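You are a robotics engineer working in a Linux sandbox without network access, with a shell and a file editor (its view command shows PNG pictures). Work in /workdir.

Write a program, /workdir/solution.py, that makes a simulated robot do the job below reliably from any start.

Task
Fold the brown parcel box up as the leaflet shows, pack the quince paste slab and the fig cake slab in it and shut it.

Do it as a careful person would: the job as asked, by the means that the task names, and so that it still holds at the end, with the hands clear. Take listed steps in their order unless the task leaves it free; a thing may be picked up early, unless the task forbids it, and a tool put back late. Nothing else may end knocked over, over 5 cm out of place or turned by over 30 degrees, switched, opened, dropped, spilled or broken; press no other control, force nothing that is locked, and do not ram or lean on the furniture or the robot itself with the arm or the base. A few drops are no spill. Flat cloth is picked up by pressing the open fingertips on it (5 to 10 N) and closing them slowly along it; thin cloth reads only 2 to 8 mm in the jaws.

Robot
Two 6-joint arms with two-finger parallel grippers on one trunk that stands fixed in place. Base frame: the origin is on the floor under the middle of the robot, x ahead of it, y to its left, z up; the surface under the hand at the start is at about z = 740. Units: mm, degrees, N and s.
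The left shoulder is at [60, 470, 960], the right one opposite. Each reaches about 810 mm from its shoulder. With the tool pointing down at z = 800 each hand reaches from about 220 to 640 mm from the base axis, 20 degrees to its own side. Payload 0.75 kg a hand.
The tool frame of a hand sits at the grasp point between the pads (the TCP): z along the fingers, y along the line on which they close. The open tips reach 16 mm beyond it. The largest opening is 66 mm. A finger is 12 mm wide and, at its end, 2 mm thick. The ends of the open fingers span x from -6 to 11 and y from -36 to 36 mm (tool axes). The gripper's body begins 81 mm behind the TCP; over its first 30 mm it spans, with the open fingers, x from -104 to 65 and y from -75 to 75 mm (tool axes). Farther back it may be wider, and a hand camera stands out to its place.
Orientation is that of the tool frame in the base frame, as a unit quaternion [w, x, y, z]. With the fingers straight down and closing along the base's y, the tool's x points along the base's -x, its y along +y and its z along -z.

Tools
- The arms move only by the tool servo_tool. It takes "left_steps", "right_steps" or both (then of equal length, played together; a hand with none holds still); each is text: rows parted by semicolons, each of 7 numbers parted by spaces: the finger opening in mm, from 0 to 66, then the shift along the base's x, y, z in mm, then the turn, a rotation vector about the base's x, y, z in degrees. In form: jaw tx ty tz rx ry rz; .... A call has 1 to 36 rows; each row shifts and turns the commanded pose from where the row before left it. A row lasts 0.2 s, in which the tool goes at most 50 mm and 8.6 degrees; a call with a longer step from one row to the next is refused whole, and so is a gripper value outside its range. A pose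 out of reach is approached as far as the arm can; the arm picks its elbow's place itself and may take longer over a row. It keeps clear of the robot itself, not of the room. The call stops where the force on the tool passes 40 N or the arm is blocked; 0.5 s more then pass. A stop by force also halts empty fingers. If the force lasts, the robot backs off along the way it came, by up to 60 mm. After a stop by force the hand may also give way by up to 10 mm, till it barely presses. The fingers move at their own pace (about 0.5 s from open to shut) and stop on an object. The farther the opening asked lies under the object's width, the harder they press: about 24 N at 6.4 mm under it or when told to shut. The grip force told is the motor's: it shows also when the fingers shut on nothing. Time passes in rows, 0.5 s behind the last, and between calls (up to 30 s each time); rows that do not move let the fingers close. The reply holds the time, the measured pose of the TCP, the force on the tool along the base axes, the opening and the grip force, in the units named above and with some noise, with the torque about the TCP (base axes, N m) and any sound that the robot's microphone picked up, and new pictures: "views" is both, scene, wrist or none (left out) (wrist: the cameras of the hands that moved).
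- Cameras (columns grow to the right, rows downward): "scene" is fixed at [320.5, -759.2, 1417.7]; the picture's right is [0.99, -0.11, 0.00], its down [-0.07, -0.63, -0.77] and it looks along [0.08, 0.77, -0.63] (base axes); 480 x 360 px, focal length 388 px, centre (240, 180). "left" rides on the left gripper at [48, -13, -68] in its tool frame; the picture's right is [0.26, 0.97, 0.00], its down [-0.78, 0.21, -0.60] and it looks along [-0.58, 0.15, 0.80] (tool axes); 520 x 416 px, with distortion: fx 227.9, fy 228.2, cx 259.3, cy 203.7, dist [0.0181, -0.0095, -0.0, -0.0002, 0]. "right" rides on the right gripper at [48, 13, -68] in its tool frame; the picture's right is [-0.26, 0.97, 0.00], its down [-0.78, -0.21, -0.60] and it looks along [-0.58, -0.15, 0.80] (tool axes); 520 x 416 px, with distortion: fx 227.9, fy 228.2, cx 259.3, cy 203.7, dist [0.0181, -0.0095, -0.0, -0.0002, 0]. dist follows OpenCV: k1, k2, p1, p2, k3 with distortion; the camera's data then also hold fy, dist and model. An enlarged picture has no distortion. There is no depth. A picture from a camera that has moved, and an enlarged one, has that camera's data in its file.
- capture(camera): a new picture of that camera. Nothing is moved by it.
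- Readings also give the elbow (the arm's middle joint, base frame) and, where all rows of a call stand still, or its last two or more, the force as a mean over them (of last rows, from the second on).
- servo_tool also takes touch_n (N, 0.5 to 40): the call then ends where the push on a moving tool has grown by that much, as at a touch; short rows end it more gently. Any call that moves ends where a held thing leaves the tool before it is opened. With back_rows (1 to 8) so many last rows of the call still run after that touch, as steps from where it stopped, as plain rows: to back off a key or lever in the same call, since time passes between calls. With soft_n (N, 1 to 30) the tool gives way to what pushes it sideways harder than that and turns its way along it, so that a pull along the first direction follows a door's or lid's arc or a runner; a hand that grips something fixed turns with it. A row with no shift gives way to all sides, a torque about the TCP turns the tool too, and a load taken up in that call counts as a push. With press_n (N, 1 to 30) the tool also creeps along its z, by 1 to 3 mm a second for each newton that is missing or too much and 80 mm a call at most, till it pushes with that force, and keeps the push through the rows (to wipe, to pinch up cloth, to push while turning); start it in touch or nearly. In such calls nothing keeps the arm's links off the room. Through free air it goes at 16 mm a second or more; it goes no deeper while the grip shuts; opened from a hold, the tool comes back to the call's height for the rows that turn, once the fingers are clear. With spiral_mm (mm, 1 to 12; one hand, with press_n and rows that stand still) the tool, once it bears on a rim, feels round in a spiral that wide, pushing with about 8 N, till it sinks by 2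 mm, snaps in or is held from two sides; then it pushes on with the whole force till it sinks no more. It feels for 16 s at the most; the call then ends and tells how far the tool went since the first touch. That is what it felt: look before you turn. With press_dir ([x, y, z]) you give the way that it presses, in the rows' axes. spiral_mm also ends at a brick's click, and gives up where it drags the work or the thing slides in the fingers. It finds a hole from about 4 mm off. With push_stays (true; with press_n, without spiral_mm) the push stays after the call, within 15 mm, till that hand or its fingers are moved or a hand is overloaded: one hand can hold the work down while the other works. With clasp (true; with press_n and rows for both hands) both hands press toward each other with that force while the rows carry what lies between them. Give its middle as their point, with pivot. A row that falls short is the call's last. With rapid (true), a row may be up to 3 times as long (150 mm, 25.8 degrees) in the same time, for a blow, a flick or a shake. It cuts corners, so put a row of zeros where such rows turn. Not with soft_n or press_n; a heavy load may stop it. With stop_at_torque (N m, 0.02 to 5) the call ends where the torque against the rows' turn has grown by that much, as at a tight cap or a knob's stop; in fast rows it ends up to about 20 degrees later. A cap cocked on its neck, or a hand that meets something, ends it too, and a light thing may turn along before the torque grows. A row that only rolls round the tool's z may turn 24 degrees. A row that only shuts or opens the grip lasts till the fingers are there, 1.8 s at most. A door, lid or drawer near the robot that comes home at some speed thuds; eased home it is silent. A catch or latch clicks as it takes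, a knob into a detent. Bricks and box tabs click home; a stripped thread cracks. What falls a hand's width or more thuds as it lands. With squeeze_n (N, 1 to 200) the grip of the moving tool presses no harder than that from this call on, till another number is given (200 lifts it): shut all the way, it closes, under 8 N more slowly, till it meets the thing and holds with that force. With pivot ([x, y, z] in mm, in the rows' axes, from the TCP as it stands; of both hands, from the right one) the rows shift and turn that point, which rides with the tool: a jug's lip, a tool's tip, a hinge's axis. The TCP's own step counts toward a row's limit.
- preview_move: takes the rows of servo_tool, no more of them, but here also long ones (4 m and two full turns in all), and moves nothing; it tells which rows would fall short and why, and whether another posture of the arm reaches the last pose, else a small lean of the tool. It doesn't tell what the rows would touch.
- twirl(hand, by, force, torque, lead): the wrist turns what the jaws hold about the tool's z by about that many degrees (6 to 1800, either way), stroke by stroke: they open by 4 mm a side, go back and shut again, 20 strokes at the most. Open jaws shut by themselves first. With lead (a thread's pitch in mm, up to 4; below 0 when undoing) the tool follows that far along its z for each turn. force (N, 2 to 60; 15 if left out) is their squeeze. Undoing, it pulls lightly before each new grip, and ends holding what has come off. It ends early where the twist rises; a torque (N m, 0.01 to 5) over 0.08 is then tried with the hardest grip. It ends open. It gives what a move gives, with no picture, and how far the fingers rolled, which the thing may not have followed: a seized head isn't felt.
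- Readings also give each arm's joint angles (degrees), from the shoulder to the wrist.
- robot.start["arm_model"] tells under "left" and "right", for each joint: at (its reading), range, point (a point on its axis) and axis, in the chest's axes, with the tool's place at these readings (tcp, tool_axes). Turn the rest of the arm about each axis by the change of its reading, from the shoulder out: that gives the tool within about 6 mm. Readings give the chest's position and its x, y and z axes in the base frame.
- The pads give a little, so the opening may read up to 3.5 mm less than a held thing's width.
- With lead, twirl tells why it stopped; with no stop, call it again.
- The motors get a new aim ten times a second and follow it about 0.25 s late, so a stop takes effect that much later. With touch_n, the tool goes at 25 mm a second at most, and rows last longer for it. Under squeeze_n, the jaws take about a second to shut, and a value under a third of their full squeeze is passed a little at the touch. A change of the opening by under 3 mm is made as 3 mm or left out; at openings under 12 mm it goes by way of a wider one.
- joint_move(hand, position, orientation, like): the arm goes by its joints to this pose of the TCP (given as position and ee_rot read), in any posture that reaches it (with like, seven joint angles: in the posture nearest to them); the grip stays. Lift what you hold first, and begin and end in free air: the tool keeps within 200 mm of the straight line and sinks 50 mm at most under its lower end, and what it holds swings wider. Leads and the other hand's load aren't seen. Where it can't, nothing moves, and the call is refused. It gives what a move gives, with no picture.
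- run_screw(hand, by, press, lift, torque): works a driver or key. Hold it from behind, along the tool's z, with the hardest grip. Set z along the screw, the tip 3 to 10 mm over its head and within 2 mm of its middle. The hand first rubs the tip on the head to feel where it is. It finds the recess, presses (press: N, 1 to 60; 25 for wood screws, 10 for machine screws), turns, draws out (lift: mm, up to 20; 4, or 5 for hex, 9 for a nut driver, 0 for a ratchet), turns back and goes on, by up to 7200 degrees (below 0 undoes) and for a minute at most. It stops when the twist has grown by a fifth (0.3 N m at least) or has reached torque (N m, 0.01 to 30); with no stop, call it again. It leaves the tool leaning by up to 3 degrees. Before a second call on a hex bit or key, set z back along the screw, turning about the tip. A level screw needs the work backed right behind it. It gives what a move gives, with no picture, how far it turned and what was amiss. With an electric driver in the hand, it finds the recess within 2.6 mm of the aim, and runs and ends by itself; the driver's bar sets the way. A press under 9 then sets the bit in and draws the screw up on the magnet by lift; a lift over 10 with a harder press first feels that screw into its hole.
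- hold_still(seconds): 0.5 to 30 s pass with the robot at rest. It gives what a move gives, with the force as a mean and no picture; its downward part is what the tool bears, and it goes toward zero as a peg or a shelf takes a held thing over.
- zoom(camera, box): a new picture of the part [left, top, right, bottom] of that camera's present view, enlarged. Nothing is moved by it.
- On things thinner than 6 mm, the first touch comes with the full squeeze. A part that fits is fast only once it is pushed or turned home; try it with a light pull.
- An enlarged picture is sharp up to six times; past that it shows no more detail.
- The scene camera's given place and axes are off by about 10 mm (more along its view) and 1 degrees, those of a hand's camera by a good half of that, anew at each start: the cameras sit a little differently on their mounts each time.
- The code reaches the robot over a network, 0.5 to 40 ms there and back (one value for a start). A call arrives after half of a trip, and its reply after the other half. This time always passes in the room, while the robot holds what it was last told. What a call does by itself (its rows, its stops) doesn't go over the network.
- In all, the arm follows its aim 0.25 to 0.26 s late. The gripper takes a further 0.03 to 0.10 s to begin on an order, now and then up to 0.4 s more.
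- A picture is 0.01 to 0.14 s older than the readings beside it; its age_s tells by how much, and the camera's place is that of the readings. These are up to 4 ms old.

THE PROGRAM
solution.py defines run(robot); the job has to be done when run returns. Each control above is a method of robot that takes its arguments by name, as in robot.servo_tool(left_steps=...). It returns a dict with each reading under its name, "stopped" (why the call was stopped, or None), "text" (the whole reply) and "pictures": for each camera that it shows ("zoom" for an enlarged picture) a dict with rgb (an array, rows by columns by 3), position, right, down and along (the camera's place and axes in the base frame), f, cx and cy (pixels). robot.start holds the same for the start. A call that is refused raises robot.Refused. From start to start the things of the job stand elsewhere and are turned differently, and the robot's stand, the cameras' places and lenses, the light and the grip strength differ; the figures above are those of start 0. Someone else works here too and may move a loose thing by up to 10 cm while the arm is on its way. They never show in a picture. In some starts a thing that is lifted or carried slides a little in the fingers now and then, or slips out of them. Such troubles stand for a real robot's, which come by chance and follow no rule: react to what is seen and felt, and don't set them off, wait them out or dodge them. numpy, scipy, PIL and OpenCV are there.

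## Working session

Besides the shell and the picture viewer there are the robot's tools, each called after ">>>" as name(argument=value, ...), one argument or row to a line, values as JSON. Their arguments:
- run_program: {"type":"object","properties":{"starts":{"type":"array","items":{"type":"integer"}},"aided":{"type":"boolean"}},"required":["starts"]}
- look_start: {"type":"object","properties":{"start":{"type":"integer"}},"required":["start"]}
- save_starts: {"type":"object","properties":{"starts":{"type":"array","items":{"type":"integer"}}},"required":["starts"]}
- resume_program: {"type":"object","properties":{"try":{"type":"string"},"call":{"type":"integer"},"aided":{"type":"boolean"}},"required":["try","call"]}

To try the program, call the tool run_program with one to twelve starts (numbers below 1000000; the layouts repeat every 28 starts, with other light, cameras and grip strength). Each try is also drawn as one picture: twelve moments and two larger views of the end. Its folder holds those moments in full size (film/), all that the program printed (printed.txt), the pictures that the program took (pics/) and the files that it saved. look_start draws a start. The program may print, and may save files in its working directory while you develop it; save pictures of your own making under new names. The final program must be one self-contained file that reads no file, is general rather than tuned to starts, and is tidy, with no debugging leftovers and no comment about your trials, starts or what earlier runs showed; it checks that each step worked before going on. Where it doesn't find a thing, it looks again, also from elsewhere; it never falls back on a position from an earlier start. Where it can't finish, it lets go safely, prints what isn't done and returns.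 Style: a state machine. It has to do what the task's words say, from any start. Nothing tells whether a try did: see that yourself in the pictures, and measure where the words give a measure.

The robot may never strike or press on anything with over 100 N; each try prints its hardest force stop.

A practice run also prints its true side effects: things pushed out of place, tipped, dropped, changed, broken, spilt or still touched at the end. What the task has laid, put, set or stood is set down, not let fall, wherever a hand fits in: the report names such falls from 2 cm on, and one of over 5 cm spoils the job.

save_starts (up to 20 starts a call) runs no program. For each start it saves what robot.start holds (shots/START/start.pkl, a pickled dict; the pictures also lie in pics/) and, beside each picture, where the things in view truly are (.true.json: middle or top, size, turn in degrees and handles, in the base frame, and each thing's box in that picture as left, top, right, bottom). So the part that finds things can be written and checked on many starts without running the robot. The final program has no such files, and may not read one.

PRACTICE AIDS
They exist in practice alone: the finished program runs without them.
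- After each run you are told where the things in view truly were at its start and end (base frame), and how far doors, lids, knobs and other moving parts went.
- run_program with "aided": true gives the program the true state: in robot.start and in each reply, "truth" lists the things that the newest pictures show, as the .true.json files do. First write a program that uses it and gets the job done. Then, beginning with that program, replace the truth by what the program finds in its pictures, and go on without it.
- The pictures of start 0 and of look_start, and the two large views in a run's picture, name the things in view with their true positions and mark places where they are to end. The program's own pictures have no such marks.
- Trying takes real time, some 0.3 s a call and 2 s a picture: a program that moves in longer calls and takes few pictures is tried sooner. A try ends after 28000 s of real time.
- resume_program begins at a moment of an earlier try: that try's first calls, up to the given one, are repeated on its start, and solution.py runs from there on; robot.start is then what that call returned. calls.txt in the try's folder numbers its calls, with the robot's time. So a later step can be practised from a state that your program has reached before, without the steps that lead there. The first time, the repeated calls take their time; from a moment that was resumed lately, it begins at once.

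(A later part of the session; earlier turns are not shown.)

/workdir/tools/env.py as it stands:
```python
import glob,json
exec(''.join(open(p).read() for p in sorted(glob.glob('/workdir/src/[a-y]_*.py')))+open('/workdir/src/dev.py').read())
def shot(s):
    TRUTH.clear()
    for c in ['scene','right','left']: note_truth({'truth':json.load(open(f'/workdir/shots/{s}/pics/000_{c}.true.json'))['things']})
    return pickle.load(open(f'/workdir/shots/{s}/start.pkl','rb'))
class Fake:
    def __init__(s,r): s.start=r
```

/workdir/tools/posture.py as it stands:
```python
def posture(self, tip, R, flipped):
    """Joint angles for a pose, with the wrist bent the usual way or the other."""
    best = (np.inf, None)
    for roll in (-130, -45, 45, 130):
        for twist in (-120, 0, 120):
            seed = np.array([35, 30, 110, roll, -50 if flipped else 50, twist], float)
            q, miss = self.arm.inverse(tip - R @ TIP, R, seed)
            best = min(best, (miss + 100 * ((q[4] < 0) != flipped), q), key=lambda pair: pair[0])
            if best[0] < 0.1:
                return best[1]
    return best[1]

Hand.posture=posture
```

```bash
cd /workdir && cat src/c_vision.py; cat old_e_job.txt
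```

```text
# ---------------------------------------------------------------- seeing

class View:
    """One picture, freed of distortion, with the camera's pose (R, p) and simple colour maps."""

    def __init__(self, picture, camera):
        self.camera = camera
        self.f = float(picture['f'])
        self.centre = np.array([picture['cx'], picture['cy']], float)
        self.rgb = picture['rgb']
        if picture.get('dist') is not None:
            K = np.array([[self.f, 0, self.centre[0]], [0, picture['fy'], self.centre[1]], [0, 0, 1]])
            square = K.copy()
            square[1, 1] = self.f
            self.rgb = cv2.undistort(self.rgb, K, np.asarray(picture['dist'], float), None, square)
        self.R = nearest_rotation(np.column_stack([picture['right'], picture['down'], picture['along']]))
        self.p = np.array(picture['position'], float)
        self.told = (self.R, self.p)
        r, g, b = cv2.split(cv2.GaussianBlur(self.rgb.astype(np.float32), (0, 0), 0.7))
        total = r + g + b + 12
        self.light, self.warm, self.red, self.contrast = total / 3, (r - b) / total, (r - g) / total, r - b
        self.card = ((self.warm > 0.07) & (self.light > 45) & (self.red < 0.75 * self.warm)).astype(np.float32)
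        self.table = ((self.warm < 0) & (self.light > 45)).astype(np.float32)

    def project(self, points, pose=None):
        R, p = pose or (self.R, self.p)
        local = (points - p) @ R
        return self.centre - 0.5 + self.f * local[..., :2] / np.maximum(local[..., 2:], 5), local[..., 2]

    @staticmethod
    def sample(image, xy):
        xy = xy.astype(np.float32)
        return cv2.remap(image, xy[..., 0], xy[..., 1], cv2.INTER_LINEAR, borderMode=cv2.BORDER_CONSTANT)

    def paint(self, mask, polygon):
        depth = (polygon - self.p) @ self.R[:, 2] - 10
        kept = []
        for i in range(len(polygon)):
            j = (i + 1) % len(polygon)
            if depth[i] > 0:
                kept.append(polygon[i])
            if depth[i] * depth[j] < 0:
                kept.append(polygon[i] + (polygon[j] - polygon[i]) * depth[i] / (depth[i] - depth[j]))
        if len(kept) > 2:
            cv2.fillPoly(mask, [np.round(self.project(np.array(kept))[0] * 8).astype(np.int32)], 1, shift=3)

    def silhouette(self, places):
        mask = np.zeros(self.warm.shape, np.uint8)
        for name in NAMES:
            for z in (0, CARD):
                self.paint(mask, outline(places, name, z))
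        return mask.astype(np.float32)

    def match(self, places, reach):
        """Pair points on the model's silhouette with card-to-table steps up to reach pixels away."""
        def pixels(flat, z):
            return self.project(to_room(places, EDGE_PANEL, np.c_[flat, np.full(len(flat), z)]))

        (under, depth), (over, _), (ahead, _) = pixels(EDGE_AT, 0), pixels(EDGE_AT, CARD), pixels(EDGE_AT + EDGE_DIR, CARD)
        along = ahead - over
        length = np.maximum(np.linalg.norm(along, axis=1), 1e-6)
        normal = np.c_[along[:, 1], -along[:, 0]] / length[:, None]
        mask = self.silhouette(places)
        gap = 2.5 + np.abs(((over - under) * normal).sum(1))[:, None] / 2
        plus, minus = (self.sample(mask, ((under + over) / 2 + s * gap * normal)[None])[0] for s in (1, -1))
        normal *= np.where(plus > minus, -1, 1)[:, None]
        upper = ((over - under) * normal).sum(1) > 0
        edge = np.where(upper[:, None], over, under)
        inside = ((edge > 3) & (edge < np.array(mask.shape[::-1]) - 4)).all(1)
        index = np.nonzero((np.minimum(plus, minus) < 0.1) & inside & (depth > 20) & (length * depth / self.f > 0.2))[0]
        if not len(index):
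            return index, np.zeros((0, 3)), np.zeros((0, 2)), np.zeros((0, 2))
        k = np.arange(-reach - 3, reach + 4)
        line = edge[index, None] + k[None, :, None] * normal[index, None]
        card, table = self.sample(self.card, line) > 0.5, self.sample(self.table, line) > 0.5
        value = self.sample(self.contrast, line)
        clean = card[:, :-6] & card[:, 1:-5] & table[:, 5:-1] & table[:, 6:]
        score = np.where(clean, (value[:, 2:-4] - value[:, 4:-2]) / (1 + (k[3:-3] / reach) ** 2), 0)
        row, best = np.arange(len(index)), score.argmax(1)
        high, low = value[row, best + 1], value[row, best + 5]
        part = sum(np.clip((value[row, best + m] - low) / np.maximum(high - low, 1), 0, 1) for m in (2, 3, 4))
        found = edge[index] + (k[best + 3] - 1.5 + part)[:, None] * normal[index]
        got = score[row, best] > 0
        index = index[got]
        return EDGE_PANEL[index], np.c_[EDGE_AT[index], CARD * upper[index]], found[got], normal[index]

    def misfit(self, places, matches, pose=None):
        panel, points, found, normal = matches
        return ((self.project(to_room(places, panel, points), pose)[0] - found) * normal).sum(1)


def robust_step(residual, x, sigma, width):
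    """One Gauss-Newton step on pixel residuals, with a Cauchy loss and a zero-mean prior on x."""
    r = residual(x)
    J = np.column_stack([(residual(x + 0.02 * e) - r) / 0.02 for e in np.eye(len(x))])
    step = np.zeros(len(x))
    for scale in (3, 3, 1, 1, 1, 1):
        w = 0.25 / width ** 2 / (1 + ((r + J @ step) / (scale * width)) ** 2)
        A = J.T @ (J * w[:, None]) + np.diag(1 / sigma ** 2)
        step = -np.linalg.solve(A, J.T @ (w * r) + x / sigma ** 2)
    return x + step, np.sqrt(np.diag(np.linalg.inv(A)))


def fit_box(box, views, free, camera_sigmas, reaches):
    """Fit the values named in free (name -> prior spread) and each camera's pose to the silhouettes.

    Returns the new box state, the spread left on each value and the number of edge points that agree."""
    keys = list(free)
    sigma = np.r_[[free[k] for k in keys], np.repeat(camera_sigmas, 3)]
    start = [(v.R, v.p) for v in views]

    def state(x):
        return {**box, **{k: box.get(k, 0) + d for k, d in zip(keys, x)}}

    def pose(x, i):
        d = x[len(keys) + 6 * i:][:6]
        return rotv(d[3:]) @ start[i][0], start[i][1] + d[:3]

    def residual(x):
        places = placed(state(x))
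        return np.concatenate([v.misfit(places, v.matches, pose(x, i)) for i, v in enumerate(views)])

    x = np.zeros(len(sigma))
    for reach in reaches:
        places = placed(state(x))
        for v in views:
            v.matches = v.match(places, reach)
        x, spread = robust_step(residual, x, sigma, max(0.8, reach / 4))
        for i, v in enumerate(views):
            v.R, v.p = pose(x, i)
    return state(x), dict(zip(keys, spread)), int((np.abs(residual(x)) < 1.2).sum())


def overlap(box, views):
    """How much more card than table the views show inside the box's silhouette."""
    places = placed(box)
    return sum(float(np.vdot(v.silhouette(places), v.card - v.table)) for v in views)


def climb(box, views):
    """Move the box about until its silhouette covers the most card and the least table."""
    best = overlap(box, views)
    for scale in (24, 8, 3):
        for _ in range(20):
            trials = [{**box, key: box[key] + scale * step} for key in ('x', 'y', 'yaw')
                      for step in ((0.3, -0.3) if key == 'yaw' else (1, -1))]
            scores = [overlap(trial, views) for trial in trials]
            if max(scores) <= best:
                break
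            best, box = max(scores), trials[int(np.argmax(scores))]
    return box


def track_box(box, views, moved):
    """The box's new state, and the spread left on it, after the creases named in moved were worked."""
    for _ in range(2):
        for key in moved:
            angles = sorted(range(0, 121, 4), key=lambda a: abs(a - box.get(key, 0)))
            box = max(({**box, key: a} for a in angles), key=lambda state: overlap(state, views) - 2 * abs(state[key] - angles[0]))
        box = climb(box, views)
    free = {'x': 5, 'y': 5, 'yaw': 2, **{key: 2 for key in NAMES if box.get(key, 0) > 3}, **{key: 8 for key in moved}}
    sigmas = [(0.7, 0.25) if view.camera in HANDS else (1.0, 0.05) for view in views]
    return fit_box(box, views, free, sigmas, (12, 8, 5, 4, 3))


CELL = 4.0
GRID_X, GRID_Y = np.arange(-100, 900, CELL), np.arange(-700, 700, CELL)


def from_above(view, image, height):
    """An image of the view laid on a level grid (rows along x, columns along y) at that height."""
    grid = np.stack(np.broadcast_arrays(GRID_X[:, None], GRID_Y[None, :], TABLE + height), -1)
    xy, depth = view.project(grid)
    return view.sample(image, xy) * (depth > 20)


def search_blank(views):
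    """Coarse place of the flat blank: the best overlap of its shape with card-coloured parts of the table."""
    evidence = sum(from_above(v, v.card - v.table, CARD) for v in views).astype(np.float32)
    half = 80
    best = (0, None)
    for yaw in range(-180, 180, 4):
        places = placed({'x': 0, 'y': 0, 'yaw': yaw})
        shape = np.zeros((2 * half + 1,) * 2, np.uint8)
        for name in NAMES:
            cv2.fillPoly(shape, [np.round(outline(places, name, 0)[:, 1::-1] / CELL + half).astype(np.int32)], 1)
        rim = cv2.dilate(shape, np.ones((15, 15), np.uint8))
        score = cv2.matchTemplate(evidence, 2 * shape.astype(np.float32) - rim, cv2.TM_CCORR)
        i, j = np.unravel_index(score.argmax(), score.shape)
        if score[i, j] > max(best[0], 0.25 * shape.sum()):
            best = (score[i, j], {'x': GRID_X[i + half], 'y': GRID_Y[j + half], 'yaw': float(yaw)})
    return best[1]


# ---------------------------------------------------------------- the job

def lean(hand, toward_u=0.0, outward=0.0, spin=0.0):
    """Tool axes pointing down, the wrist leaning ahead and to its own side; at spin 0 the camera faces the robot."""
    s = SIDE[hand]
    back = np.array([sind(toward_u), s * sind(outward), np.sqrt(1 - sind(toward_u) ** 2 - sind(outward) ** 2)])
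    return frame(-back, x=[-cosd(spin), s * sind(spin), 0])


def astride(inward, R, jaw=66):
    """From the outer fingertip to the middle between the tips."""
    return jaw / 2 * np.sign(R[:, 1] @ inward) * R[:, 1]


def sprung_back(peak):
    """The angle at which a crease rests after it was bent to the peak."""
    return 0.6 * (peak - 10)


class Fold:
    """A panel that turns up from the table about a level crease, which yields at that moment (N mm)."""

    def __init__(self, crease, inward, length, moment):
        self.crease, self.inward, self.length, self.moment = crease, inward, length, moment

    def directions(self, angle):
        """Away from the crease, and the way the panel turns."""
        return sind(angle) * UP - cosd(angle) * self.inward, cosd(angle) * UP + sind(angle) * self.inward

    def at(self, angle, radius=None, side=0):
        """Point in the panel (side 0) or on its outer face (side 1), at its edge unless a radius is given."""
        radial, onward = self.directions(angle)
        return self.crease + (self.length if radius is None else radius) * radial - side * CARD / 2 * onward

    def push(self, angle, turning, pressing):
        """Push at the edge; its parts round the crease and toward it are shares of what makes the crease yield."""
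        radial, onward = self.directions(angle)
        return self.moment / self.length * (turning * onward - pressing * radial)


STILL = (None,)
SLACK = np.zeros(3)
OTHER = {'left': 'right', 'right': 'left'}
SURVEY = (((-50, 150, 250), (0, 0, 0)), ((-10, 150, 150), (0, 20, 0)), ((50, 160, 120), (20, 38, 0)),
          ((30, 150, 120), (10, 25, 50)), ((60, 150, 140), (0, 0, 95)), ((60, 150, 150), (-22, 0, 45)),
          ((0, 150, 150), (0, 10, -40)), ((-30, 190, 240), (0, 0, 10)))


class Job:
    def __init__(self, robot):
        self.rig = Rig(robot)
        self.hands = self.rig.hands
        self.box = None

    def survey(self):
        """Look at the flat blank from several sides and calibrate the arms and cameras on it."""
        rig = self.rig
        views = [rig.view(c, rig.reply['pictures'][c]) for c in (*HANDS, 'scene')]
        box = search_blank(views)
        box, _, _ = fit_box(box, views, {'x': 30, 'y': 30, 'yaw': 5}, (12, 2.5), (30, 24, 16, 10))
        kept = []
        for (dx, dy, z), angles in SURVEY:
            rig.move({h: [([box['x'] + dx, box['y'] + SIDE[h] * dy, TABLE + z], lean(h, *angles), 66), STILL, STILL]
                      for h in HANDS}, mm=40, deg=7.5, free=True, views='wrist')
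            kept += [rig.view(h, rig.reply['pictures'][h]) for h in HANDS]
        kept.append(rig.view('scene'))
        counts = [fit_box(box, [v], {}, (15, 4), (36, 30, 24, 16, 10, 6, 4, 3))[2] for v in kept]
        print(counts)  # DEV
        self.box, worst = rig.calibrate(box, [v for v, n in zip(kept, counts) if n > 60])
        print('worst', worst)  # DEV
        return kept

    # -- places and simple moves

    @property
    def axes(self):
        return rotv([0, 0, self.box['yaw']])

    def at(self, u, v, z):
        return self.axes @ [u, v, z] + [self.box['x'], self.box['y'], TABLE]

    def on_panel(self, name, u, v, z, **angles):
        """Room place of a point of the flat blank, and the panel's turn, with some creases at other angles."""
        R, t = placed({**self.box, **angles})[name]
        return R @ [u, v, z] + t, R

    def lean(self, name, *angles):
        return self.axes @ lean(name, *angles)

    def way_to(self, name, tip, R, jaw, height):
        """Way points up to a height over the table, across, and down to a pose; a long spin goes the way the wrist can."""
        hand = self.hands[name]
        start, end = (np.r_[p[:2], max(p[2], TABLE + height)] for p in (hand.aim, tip))
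        first, last = ((np.degrees(np.arctan2(SIDE[name] * Q[1, 0], -Q[0, 0])) + 115) % 360 - 115 for Q in (hand.R, R))
        middle = [((start + end) / 2, lean(name, 0, 10, (first + last) / 2))] if abs(last - first) > 120 else []
        return [(start,), *middle, (end, R, jaw), (tip,), STILL]

    def travel(self, name, tip, R, jaw, height=110):
        self.rig.move({name: self.way_to(name, tip, R, jaw, height)}, mm=40, deg=8, free=True, squeeze_n=200)

    def hold(self, name, u, v, R, force=12, height=110):
        """Pin the card to the table with the shut fingertips."""
        spot = self.at(u, v, CARD + 0.5)
        self.travel(name, spot + 14 * UP, R, 0, height)
        self.rig.move({name: [(spot, R), (None, None, None, -force * UP), STILL]}, mm=5)

    def bear_down(self, name, force):
        """Press straight down and keep pressing. The soft arm has to be sent partly toward its shoulder for that."""
        hand = self.hands[name]
        home = unit((hand.arm.points[0] - hand.tip) * [1, 1, 0])
        self.rig.move({name: [STILL] * 4}, press_n=force, press_dir=unit(0.55 * home - UP).tolist(), push_stays=True)

    def lift_off(self, *names, height=80):
        ways = {name: [(self.hands[name].tip, None, None, np.zeros(3))] +
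                [(self.hands[name].tip + z * UP,) for z in (15, height)] for name in names}
        self.rig.move(ways, mm=20, free=True)

    def drag(self, goal):
        """Slide the blank to a new place under both hands."""
        rig, start = self.rig, dict(self.box)
        press = {'press_n': 3, 'press_dir': [0, 0, -1]}

        def both(z):
            return {h: (self.at(-10, SIDE[h] * 122, z), lean(h, 0, 3, 15), 0) for h in HANDS}

        rig.move({h: self.way_to(h, *both(18)[h], 110) for h in HANDS}, free=True, squeeze_n=200)
        rig.move({h: [both(CARD + 1)[h]] for h in HANDS}, mm=6)
        rig.move({h: [STILL] * 3 for h in HANDS}, **press)
        landed = {h: hand.tip - hand.aim for h, hand in self.hands.items()}
        ways = {h: [] for h in HANDS}
        steps = int(2 + max(np.hypot(goal['x'] - start['x'], goal['y'] - start['y']) / 8, abs(goal['yaw'] - start['yaw']) / 2.5))
        for part in np.linspace(0, 1, steps)[1:]:
            self.box = {**start, **{key: start[key] + part * (goal[key] - start[key]) for key in goal}}
            for h in HANDS:
                ways[h].append(both(CARD + 1)[h])
        rig.move(ways, **press)
        print('   lag', *[hand.tip - hand.aim - landed[h] for h, hand in self.hands.items()])  # DEV
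        rig.move({h: [(hand.aim - (hand.tip - hand.aim - landed[h]) * [1, 1, 0],), STILL] for h, hand in self.hands.items()}, **press)
        self.lift_off(*HANDS, height=140)

    def work(self, name, way, mm=9, deg=6, **options):
        """Run way points that push on the card. If the other hand pins it, that one meets the level part of the push."""
        path, other = self.hands[name].path(way, mm, deg), self.hands[OTHER[name]]
        ways = {name: path}
        if other.push[2] < -1:
            ways[other.name] = [(None, None, None, np.r_[-0.8 * push[:2], other.push[2]]) for *_, push in path]
        return self.rig.move(ways, mm + 1, deg + 1, **options)

    def scoop(self, name, fold, R, peak=46, height=90):
        """Give a flat panel a first bend: the outer finger lands beside its edge, presses on the edge and lifts it."""
        rig = self.rig
        shift = astride(fold.inward, R, 66) + (5 * abs(R[2, 0]) - CARD / 2 + 0.3) * UP
        start = fold.at(0) + shift - 4 * fold.inward
        self.travel(name, start + 15 * UP, R, 66, height)
        rig.move({name: [(start + 4 * UP, R), STILL]}, mm=5, free=True)
        rig.move({name: [(start, R)]}, mm=2)
        print('   down', self.axes.T @ (self.hands[name].tip - self.hands[name].aim))  # DEV
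        way = [(fold.at(a) + shift, R, 66, fold.push(a, min(1, a / 8), 1.7)) for a in (0, 2, 4, 8, *range(16, peak + 1, 6))]
        self.work(name, [(fold.at(0) + shift,)] + way)
        peek(self, name, 'scooped')  # DEV
        rest = fold.at(sprung_back(peak)) + shift
        self.work(name, [(rest, R, 66, SLACK), (rest - 8 * fold.inward + 10 * UP,)])

    def fold_over(self, name, fold, R, rest, peak, depth=15):
        """Get the outer finger under a bent panel's edge, push the panel round to the peak and ease it back."""
        along, end = R[:, 2], sprung_back(peak)
        flush = np.degrees(np.arctan2(-along[2], along @ fold.inward))
        first = min(depth, (fold.at(rest, side=1)[2] - TABLE - 4) / -along[2] - 5 * abs(R[2, 0]))

        def place(a, load=0.0, gap=0.0, height=0.0):
            deep = np.interp(a, [rest + 15, max(flush, rest + 16)], [first, depth])
            finger = fold.at(a, side=1) + deep * along if a < flush else fold.at(a, fold.length - deep, 1)
            jaw = np.interp(a, [35, 75], [66, 32])
            return finger + astride(fold.inward, R, jaw) - gap * fold.inward + height * UP, R, jaw, fold.push(a, load, load / 2)

        if np.linalg.norm(self.hands[name].aim - place(rest)[0]) > 40:
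            self.travel(name, *place(rest, 0, 11, 30)[:3])
        self.rig.move({name: [place(rest, 0, 11, 8), STILL]}, free=True)
        way = [place(rest, 0, 11), place(rest)]
        way += [place(a, min(1, (a - rest) / (rest / 1.5 + 10))) for a in (*np.arange(rest + 6, peak - 4, 8), peak)]
        self.work(name, way + [STILL], squeeze_n=10)
        peek(self, name, 'peak')  # DEV
        way = [place(a, (a - end) / (peak - end)) for a in np.linspace(peak, end, 7)[1:]]
        self.work(name, way + [place(end, 0, 8, 20), place(end, 0, 14, 50), STILL], mm=15)

    def ear_grip(self, name, angle, lean, spin):
        """Pose that pinches a back ear near its tip, with the back wall at that angle."""
        tip, _ = self.on_panel(f'{name} back ear', 71, SIDE[name] * 133, CARD / 2, back=angle)
        return tip, self.lean(name, lean, 0, spin)

    def raise_back(self, name, spin, last_lean, lean=18):
        """Pinch that hand's back ear and turn the back wall up by it."""
        rig, start = self.rig, self.box.get('back', 0)
        tip, R = self.ear_grip(name, start, lean, spin)
        self.travel(name, tip - 45 * R[:, 2], R, 36, 130)
        rig.move({name: [(tip, R), STILL]}, mm=15)
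        rig.move({name: [(None, None, 0), STILL]}, squeeze_n=22)
        peek(self, name, 'pinched')  # DEV
        self.box[f'{name} back ear'] = 90
        way = []
        for a in np.linspace(start, 92, 16)[1:]:
            tip, R = self.ear_grip(name, a, max(last_lean, lean - 1.2 * (a - start)), spin)
            way.append((tip - np.interp(a, [start + 15, 92], [0, 10]) * UP, R))
        rig.move({name: way[:8]}); peek(self, name, 'half')  # DEV
        rig.move({name: way[8:] + [STILL]})
        self.box['back'] = 92
        peek(self, name, 'raised')  # DEV

    def fork(self, name, v, z, tilt, jaw, finger=1):
        """Pose astride a side wall, by the place of the outer fingertip (finger 1) or the inner one (-1)."""
        s = SIDE[name]
        R = self.lean(name, 0, tilt, np.interp(tilt, [12, 25], [180, np.interp(v, [140, 235], [166, 140])]))
        return self.at(-18, s * v, z) + finger * astride(self.axes @ [0, -s, 0], R, jaw), R, jaw

    def side_edge(self, name):
        """Distance and angle of a side's free edge from the crease of its outer wall."""
        s = SIDE[name]
        _, v, z = self.axes.T @ (self.on_panel(name + ' inner', 0, s * 231.8, CARD / 2)[0] - self.at(0, s * 98.2, CARD / 2))
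        return np.hypot(v, z), np.degrees(np.arctan2(z, s * v))

    def roll_side(self, name):
        """Push a side up and over its ears with the inner finger; the outer one backs the wall for the last pinch."""
        rig, (length, start) = self.rig, self.side_edge(name)

        def under_edge(a, gap=0, height=0):
            depth, jaw = np.interp(a, [start, 85], [12, 20]), np.interp(a, [start, 85], [24, 66])
            return self.fork(name, 100.7 + length * cosd(a) + gap, 1.5 + length * sind(a) - depth + height, 28, jaw, -1)

        self.travel(name, *under_edge(start, 20, 10), 150)
        rig.move({name: [under_edge(start, 15)] + [under_edge(a) for a in np.linspace(start, 90, 8)] + [STILL]}, mm=15)
        peek(self, name, 'upright')  # DEV
        rig.move({name: [self.fork(name, v, z, 28, 66) for v, z in ((141, 71), (124, 54), (111, 42))] + [STILL]}, mm=8)
        peek(self, name, 'broken')  # DEV
        rig.move({name: [self.fork(name, v, z, t, j) for v, z, t, j in ((104, 33, 23, 60), (101, 26, 14, 52), (100, 21, 6, 44))] + [STILL]}, mm=5, deg=3)
        peek(self, name, 'half')  # DEV
        rig.move({name: [self.fork(name, 99.7, z, t, j) for z, t, j in ((18, 2, 37), (15, 0, 31))] + [STILL]}, mm=5, deg=3)
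        peek(self, name, 'down')  # DEV
        rig.move({name: [(*self.fork(name, 99.7, 15, 0, width)[:2], 0) for width in (20, 10)] + [STILL] * 2}, squeeze_n=200)
        peek(self, name, 'pinch')  # DEV

    def look(self, cameras=HANDS, free=None, spread=6):
        """Update the box's place, and the creases named in free (name -> spread), from new pictures."""
        views, box = [self.rig.view(c) for c in cameras], self.box
        for key, width in (free or {}).items():
            angles = np.unique(np.clip(box.get(key, 0) + np.linspace(-3, 3, 25) * width, 0, 172))
            box = max(({**box, key: a} for a in angles), key=lambda state: overlap(state, views))
        free = {'x': spread, 'y': spread, 'yaw': spread / 3, **(free or {})}
        box, left_over, count = fit_box(box, views, free, (0.7, 0.25))
        print('   look', count, ' '.join(f'{short(k)}={box[k]:.1f}~{left_over[k]:.1f}' for k in free), truth_line())  # DEV
        for v in views:  # DEV
            cv2.imwrite(f'o{self.rig.robot.n:03d}_{v.camera}.jpg', overlay(v, box)[..., ::-1])  # DEV
        self.box = box
        return left_over
```

```bash
cd /workdir; cat tools/dry.py tools/check.py tools/build.py tools/sheet.py; ls runs | tail -20; ls runs/067_start0 runs/067_start0/pics | head -120
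```

```text
"""Kinematic dry run of solution.py (dev build): prints REACH / SINGULAR warnings.  GUESS gives the angles that looks return."""
import pickle,base64,builtins,sys
G={}; exec(open('/workdir/solution.py').read(),G)
import numpy as np
from scipy.spatial.transform import Rotation
GUESS={'back ear':88,'top':20,'back':38,'front':[41,86],'front ear':[70,89],'outer':42,'wing':[65,88],'flap':[50,88],'lid':40}; GUESS.update(G.get('GUESS',{}))
class Dry:
    Refused=RuntimeError
    def __init__(s):
        s.start=pickle.load(open('/workdir/shots/0/start.pkl','rb'))
        s.arm={n:G['Arm'](s.start['arm_model'][n],np.array(s.start['chest position'],float)) for n in G['HANDS']}
        s.r=dict(s.start); s.cmd={}; s.q={}; s.rows=0
        if G['STATE']: H=pickle.loads(base64.b64decode(G['STATE']))[1]
        else: H={n:G['Hand'](n,s.start).__dict__ for n in s.arm}
        for n in s.arm: s.cmd[n]=H[n]['command']; s.q[n]=H[n]['joints']; s.set(n,H[n]['jaw'])
        s.start=dict(s.r)
    def set(s,n,jaw):
        s.q[n]=s.arm[n].inverse(*s.cmd[n],s.q[n])[0]; p,R=s.arm[n].forward(s.q[n]); x,y,z,w=Rotation.from_matrix(R).as_quat()
        s.r.update({n+'_position':p,n+'_ee_rot':[w,x,y,z],n+'_joint angles':np.insert(s.q[n],2,0),n+'_opening':max(jaw,2.),'stopped':None,n+'_torque':[0,0,0]})
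    def servo_tool(s,**k):
        for n in s.arm:
            for row in filter(None,k.get(n+'_steps','').split(';')):
                v=np.array(row.split(),float); s.cmd[n]=(s.cmd[n][0]+v[1:4],G['rotv'](v[4:])@s.cmd[n][1]); s.set(n,v[0]); s.rows+=1
        return dict(s.r)
    def hold_still(s,**k): return dict(s.r)
def sync(self):
    if not hasattr(self,'q'): self.q=self.joints; self.command=self.arm.forward(self.q)
    self.aim,self.R=self.arm.forward(self.q+self.offset); self.aim=self.aim+self.R@G['TIP']; self.push=np.zeros(3); self.lead=np.zeros(6)
G['Hand'].sync=sync
_read=G['Hand'].read
def read(self,reply):
    _read(self,reply)
    if hasattr(self,'aim'): self.tip,self.axes=self.aim,self.R
G['Hand'].read=read
G['remark']=lambda rig:G['WARNED'].clear()
for f in('snap','peek','save_state','closeup'): G[f]=lambda job,*a,f=f,**k:builtins.print(' .',f,*a)
G['Rig'].view=lambda self,*a,**k:None
def look(self,*moved,**k):
    for key in moved:
        g=GUESS.get(key,GUESS.get(key.split(' ',1)[-1],0))
        self.box[key]=g if np.isscalar(g) else ([a for a in g if a>self.box.get(key,0)+5] or g[-1:])[0]
G['Bench'].look=look
def survey(self): self.box=dict(zip(('x','y','yaw'),map(float,sys.argv[1:4]))) if len(sys.argv)>3 else {'x':331,'y':38,'yaw':1}; self.stand_back()
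G['Job'].survey=survey
G['print']=lambda *a,**k:builtins.print(*a) if a and a[0] in('REACH','SINGULAR','==') else None
if __name__=='__main__':
    d=Dry(); G['run'](d); print(d.rows,'rows')
exec(open('/workdir/tools/env.py').read())
exec(open('/workdir/tools/posture.py').read())
def _box(x,y,z,st=6):
    g=[np.linspace(a,b,max(2,int(abs(b-a)/st)+1)) for a,b in (x,y,z)]
    P=np.stack(np.meshgrid(*g,indexing='ij'),-1); m=np.ones(P.shape[:3],bool); m[1:-1,1:-1,1:-1]=False
    return P[m]
def _finger():
    out=[]
    for z in np.r_[np.arange(0,30,2),np.arange(30,89,4)]:
        x0=np.interp(z,[0,65,73,74,88],[-1.5,-27.5,-27,-20,-20]); x1=np.interp(z,[0,50,62,73,74,88],[8.5,19,27.5,27,20,20])
        y0=np.interp(z,[0,72,88],[0,6.3,7]); y1=np.interp(z,[0,49,70,88],[1.2,23,26.5,26.5])
        out.append(_box((x0,x1),(y0,y1),(-z,-z),2 if z<30 else 4))
    return np.unique(np.vstack(out),axis=0)
FINGER=_finger()
def gripper(name,jaw):
    s=SIDE[name]
    parts={'f+':FINGER+[0,jaw/2,0],'f-':FINGER*[1,-1,1]-[0,jaw/2,0],'rail':_box((-19,19),(-76,76),(-113,-88)),'cam':_box((19,65),(-s*24,s*2),(-108,-86)),
           'block':np.vstack([_box((-115,-65),(-25,25),(-152,-110)),_box((-65,-39),(-20,20),(-150,-128))]),'body':_box((-39,30),(-35,35),(-235,-103),10)}
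    return {k:v-[3.5,0,0] for k,v in parts.items()}
def poly_sd(P,poly):
    a=np.array(poly,float); b=np.roll(a,-1,0); d=b-a
    t=np.clip(((P[:,None]-a)*d).sum(-1)/(d*d).sum(-1),0,1); dist=np.linalg.norm(P[:,None]-a-t[...,None]*d,axis=-1).min(1)
    cr=((a[:,1]>P[:,None,1])!=(b[:,1]>P[:,None,1]))&(P[:,None,0]<a[:,0]+(P[:,None,1]-a[:,1])*d[:,0]/np.where(d[:,1]==0,1e-9,d[:,1]))
    return np.where(cr.sum(1)%2==1,-dist,dist)
def links(hand,q):
    arm=hand.arm; R,t=np.eye(3),np.zeros(3); pts=[]
    for axis,point,turn in zip(arm.axes,arm.points,q-arm.at):
        pts.append(R@point+t); Q=rotv(axis*turn); R,t=R@Q,R@(point-Q@point)+t
    return pts
def cloud(hand,tip,R,jaw,q=None):
    G={k:v@R.T+tip for k,v in gripper(hand.name,jaw).items()}
    if q is not None:
        p=links(hand,q); a=unit(p[4]-p[2]); e1=unit(np.cross(a,[0.1,0.2,1])); e2=np.cross(a,e1)
        G['arm']=np.array([p[2]+(p[4]-p[2])*t+35*(cosd(k)*e1+sind(k)*e2) for t in np.linspace(0,1.1,23) for k in range(0,360,30)])
    return G
def clearance(G,box,skip=(),other=None,limit=12):
    places=placed(box); out={}
    for k,P in G.items():
        out[k,'table']=P[:,2].min()-TABLE
        d=np.c_[P[:,0]-180,P[:,2]-833,773-P[:,2]]; out[k,'platform']=(np.linalg.norm(np.maximum(d,0),axis=1)+np.minimum(d.max(1),0)).min()
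        for n in NAMES:
            if n in skip: continue
            R,t=places[n]; L=(P-t)@R; dz=np.abs(L[:,2]-1.5)-1.5; near=dz<limit
            if near.any():
                sd=poly_sd(L[near,:2],PANELS[n][3]); d=np.c_[sd,dz[near]]; v=np.linalg.norm(np.maximum(d,0),axis=1)+np.minimum(d.max(1),0)
                if v.min()<0.5:
                    ins=sd<0; v=np.minimum(v.min(),0)
                    if k[0]!='f' or 1:
                        cross=(np.abs(L[near,2]-1.5)<3)&ins
                        if cross.any() and (L[near,2][ins]>3).any() and (L[near,2][ins]<0).any(): v=min(v,sd[cross].min())
                out[k,n]=float(np.min(v))
        if other is not None:
            from scipy.spatial import cKDTree
            out[k,'other']=cKDTree(np.vstack(list(other.values()))).query(P)[0].min()-limit
    return ' '.join(f"{a}/{short(b)}:{v:.0f}" for (a,b),v in sorted(out.items(),key=lambda kv:kv[1]) if v<limit)
def fake_rig():
    return Rig(Fake(shot(0)))
def goto(hand,tip,R,jaw=None):
    hand.rows(hand.path([(tip,R,jaw)],30,6)); return hand.q
from scipy.spatial import cKDTree
def box_cloud(box,skip=(),step=5):
    places=placed(box); out=[]
    for n in NAMES:
        if n in skip: continue
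        poly=np.array(PANELS[n][3],float); lo,hi=poly.min(0),poly.max(0)
        g=np.stack(np.meshgrid(*[np.linspace(a,b,int((b-a)/step)+2) for a,b in zip(lo,hi)]),-1).reshape(-1,2)
        g=g[poly_sd(g,poly)<0.1]; R,t=places[n]; out.append(np.c_[g,np.full(len(g),1.5)]@R.T+t)
    P=np.vstack(out); return P[P[:,2]>TABLE+5]
def hand_cloud(hand,tip,R,jaw):
    return np.vstack(list(cloud(hand,tip,R,jaw,hand.posture(tip,R,False)).values()))
def platform_gap(P):
    d=np.c_[P[:,0]-180,P[:,2]-833,773-P[:,2]]; return (np.linalg.norm(np.maximum(d,0),axis=1)+np.minimum(d.max(1),0)).min()
def best_holder(job,name,obstacles,us,vs,tus=(-20,-10,0,10),tilts=(0,10,20,30,40,50),spins=(-100,-90,-60,-30,0,30,60,90,120,150,180),top=6):
    """obstacles: points in the room. Prints the best pose for each v."""
    tree=cKDTree(np.vstack(obstacles)); h=job.hands[name]; G=np.vstack([p[::2] for p in gripper(name,0).values()])
    for v in vs:
        out=[]
        for u in us:
            for tu in tus:
                for t in tilts:
                    for sp in spins:
                        P=G@job.lean(name,tu,t,sp).T+job.at(u,v,3)
                        out.append((min(tree.query(P,distance_upper_bound=40)[0].min(),platform_gap(P),40),u,tu,t,sp))
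        out.sort(key=lambda r:-r[0]); n=0
        for c,u,tu,t,sp in out[:150]:
            tip,R=job.at(u,v,3),job.lean(name,tu,t,sp); q=h.posture(tip,R,False); p,Q=h.arm.forward(q)
            if np.linalg.norm(p+Q@TIP-tip)<0.5 and np.linalg.norm(log_rot(Q@R.T))<0.5 and q[4]>20 and abs(q[5])<165:
                print(f'v={v} clear {c:.0f} u={u} lean({tu},{t},{sp})',q.round(0)); n+=1
                if n>=top: break
"""build.py exp.py [state.pkl]  -> solution.py (dev);  build.py final -> tidy solution.py"""
import sys,glob,base64
parts=sorted(glob.glob('/workdir/src/[a-y]_*.py'))
src=''.join(open(p).read() for p in parts)
if sys.argv[1]=='final':
    src+=open('/workdir/src/z_run.py').read()
    src=''.join(l for l in src.splitlines(True) if not l.rstrip().endswith('# DEV'))
else:
    src+=open('/workdir/src/dev.py').read()
    src+='\nSTATE=%r\n'%(base64.b64encode(open(sys.argv[2],'rb').read()).decode() if len(sys.argv)>2 else None)
    src+=open(sys.argv[1]).read()
open('/workdir/solution.py','w').write(src); compile(src,'solution.py','exec')
import sys,glob
from PIL import Image,ImageDraw
def sheet(fs,out,n=3,w=520,h=416,rot=False):
    W=Image.new('RGB',(w*n,h*((len(fs)+n-1)//n)))
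    for i,f in enumerate(fs):
        im=Image.open(f).convert('RGB')
        if rot: im=im.rotate(180)
        s=min(w/im.width,h/im.height)
        if abs(s-1)>0.1: im=im.resize((int(im.width*s),int(im.height*s)),Image.LANCZOS)
        ImageDraw.Draw(im).text((3,3),f.split('/')[-1][:-4],fill=(255,255,0))
        W.paste(im,(w*(i%n),h*(i//n)))
    W.save(out)
if __name__=='__main__':
    import argparse
    p=argparse.ArgumentParser();p.add_argument('fs',nargs='+');p.add_argument('-o',default='v/a.png');p.add_argument('-n',type=int,default=3);p.add_argument('-w',type=int,default=520);p.add_argument('-r',action='store_true')
    a=p.parse_args(); sheet(a.fs,a.o,a.n,a.w,int(a.w*0.8),a.r)
048_start0
049_start0
050_start0
051_start0
052_start0
053_start0
054_start0
055_start0
056_start0
057_start0
058_start0
059_start0
060_start0
061_start0
062_start0
063_start0
064_start0
065_start0
066_start0
067_start0
runs/067_start0:
calls.txt
film
film.png
o035.jpg
o048.jpg
o065.jpg
o078.jpg
o089.jpg
o100.jpg
o111.jpg
pics
printed.txt
solution.py
state_111_back.pkl
state_18_near.pkl
state_35_lbe.pkl
state_48_lside.pkl
state_65_rbe.pkl
state_78_rside.pkl

runs/067_start0/pics:
023_zoom.json
023_zoom.png
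034_left.json
034_left.png
039_left.json
039_left.png
043_left.json
043_left.png
044_right.json
044_right.png
045_zoom.json
045_zoom.png
055_left.json
055_left.png
059_left.json
059_left.png
060_right.json
060_right.png
062_zoom.json
062_zoom.png
072_right.json
072_right.png
078_right.json
078_right.png
082_left.json
082_left.png
083_right.json
083_right.png
084_zoom.json
084_zoom.png
094_right.json
094_right.png
097_left.json
097_left.png
098_right.json
098_right.png
099_zoom.json
099_zoom.png
104_left.json
104_left.png
106_left.json
106_left.png
110_left.json
110_left.png
111_right.json
111_right.png
112_zoom.json
112_zoom.png
117_left.json
117_left.png
119_left.json
119_left.png
123_left.json
123_left.png
124_right.json
124_right.png
125_zoom.json
125_zoom.png
129_left.json
129_left.png
132_left.json
132_left.png
135_left.json
135_left.png
136_right.json
136_right.png
137_zoom.json
137_zoom.png
```

View /workdir/runs/067_start0/film.png

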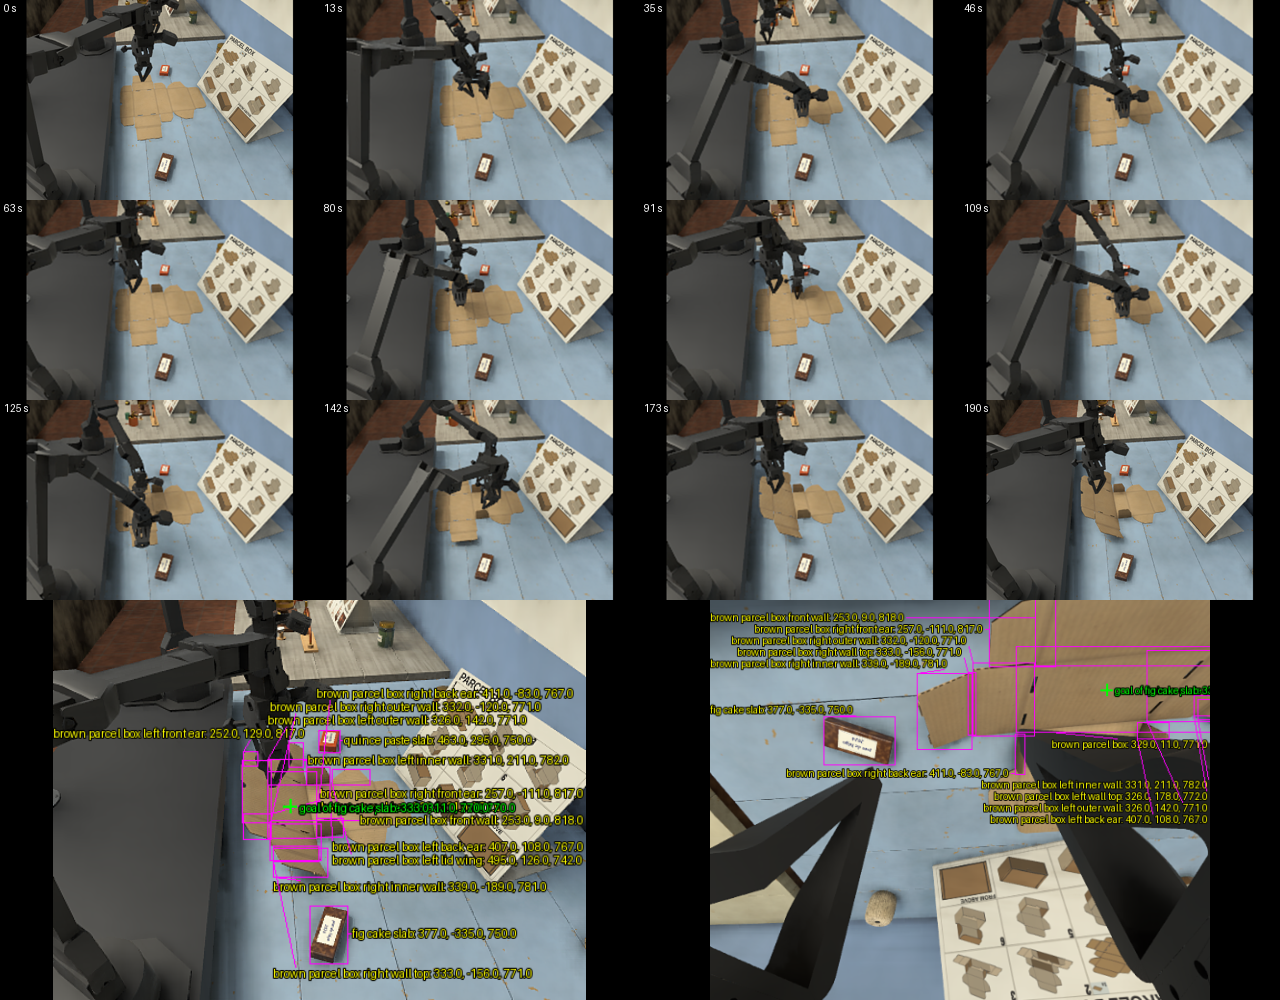

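```bash
cd /workdir && cat runs/067_start0/printed.txt | cut -c1-260; python3 tools/sheet.py runs/067_start0/pics/{055_left,059_left,062_zoom,104_left,106_left,112_zoom}.png
```

```text
== lbe
   down [ 2.5  0.4 -0.4]
#26 scooped [ 2.9  0.5 -0. ] [-2. 11.  8.] 65.9 T[309,10,742 y1 t0] lbe=52
#30 peak [ 0.3  2.9 -2.4] [-7.  9.  9.] 32.3 T[309,10,742 y1 t0] lbe=172
  look#35 663 x=311.6/309.0 y=9.6/10.0 yaw=0.5/1.0 lbe=90.8/90.1 
== lside
   down [-1.3  1.3 -1. ]
#43 scooped [-0.6 -3.9  2.8] [-3.  7.  2.] 65.9 T[309,10,741 y1 t0] lbe=90 li=49 lt=11
  look#48 658 x=311.9/310.0 y=10.1/10.0 yaw=0.5/1.0 lt=20.8/0.8 lbe=90.8/90.1 li:22
== rbe
   down [-0.  -1.3 -0.8]
#56 scooped [ 0.1 -4.4 -4. ] [ -5. -15.   9.] 65.9 T[310,9,742 y1 t0] lbe=90 li=22 rbe=47
#60 peak [-0.9 -2.3 -2.1] [-4. -4.  4.] 31.6 T[310,9,742 y1 t0] lbe=90 li=22 rbe=172
  look#65 709 x=311.8/309.0 y=8.9/9.0 yaw=0.5/1.0 lt=20.9/0.8 lbe=90.9/90.1 rbe=93.3/88.7~7 li:22
== rside
   down [ 0.1 -2.5 -0.6]
#73 scooped [-0.1  0.1  1. ] [-0. -7.  2.] 65.9 T[310,8,741 y1 t0] lbe=90 rbe=89 ri=46 rt=11
  look#78 676 x=312.6/310.0 y=8.7/9.0 yaw=0.5/1.0 lt=20.9/0.8 lbe=91.0/90.1 rt=17.8/1.2 rbe=93.3/88.7~2 li:22 ri:20
== back
#82 pinched [-2.2  1.5 -2.1] [-2.  6.  6.] 2.0 T[310,10,742 y1 t0] lbe=91 li=22 rbe=92 ri=20
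#84 raised [4.  1.5 6.1] [ 4. -3.  8.] 2.1 T[308,9,741 y2 t0] back=66 lbe=88 li=22 rbe=89 ri=20
  look#89 445 x=316.3/320.0 y=8.8/9.0 yaw=1.1/2.0 lt=20.7/0.7~2 lbe=89.6/88.7 rt=18.4/1.1~2 rbe=89.9/88.7~2 back=-0.2/27.2 li:22 ri:20
== back
#93 pinched [-2.  -1.   1.3] [-1.  1.  2.] 2.0 T[319,8,768 y2 t28] back=27 lbe=90 li=22 rbe=89 ri=20
#95 raised [2.4 0.5 7.6] [ 4. -4.  8.] 2.1 T[310,9,741 y1 t0] back=67 lbe=88 li=22 rbe=87 ri=20
  look#100 436 x=319.8/324.0 y=9.7/10.0 yaw=0.9/1.0 lt=20.5/0.7~2 lbe=90.3/89.8 rt=19.4/1.0~2 rbe=90.0/88.1~2 back=-0.3/29.4 li:22 ri:20
== back
#104 pinched [-1.1  0.  -1.6] [-0.  0.  4.] 2.0 T[324,10,770 y1 t30] back=29 lbe=90 li=22 rbe=90 ri=20
#106 raised [4.8 0.3 6.4] [ 4. -4. 10.] 2.0 T[314,10,741 y1 t0] back=67 lbe=89 li=22 rbe=88 ri=20
  look#111 440 x=323.6/329.0 y=10.8/11.0 yaw=0.9/1.0 lt=20.3/0.7~2 lbe=90.3/89.8 rt=20.2/0.9~2 rbe=90.0/88.4~2 back=-0.3/30.8 li:22 ri:20
```

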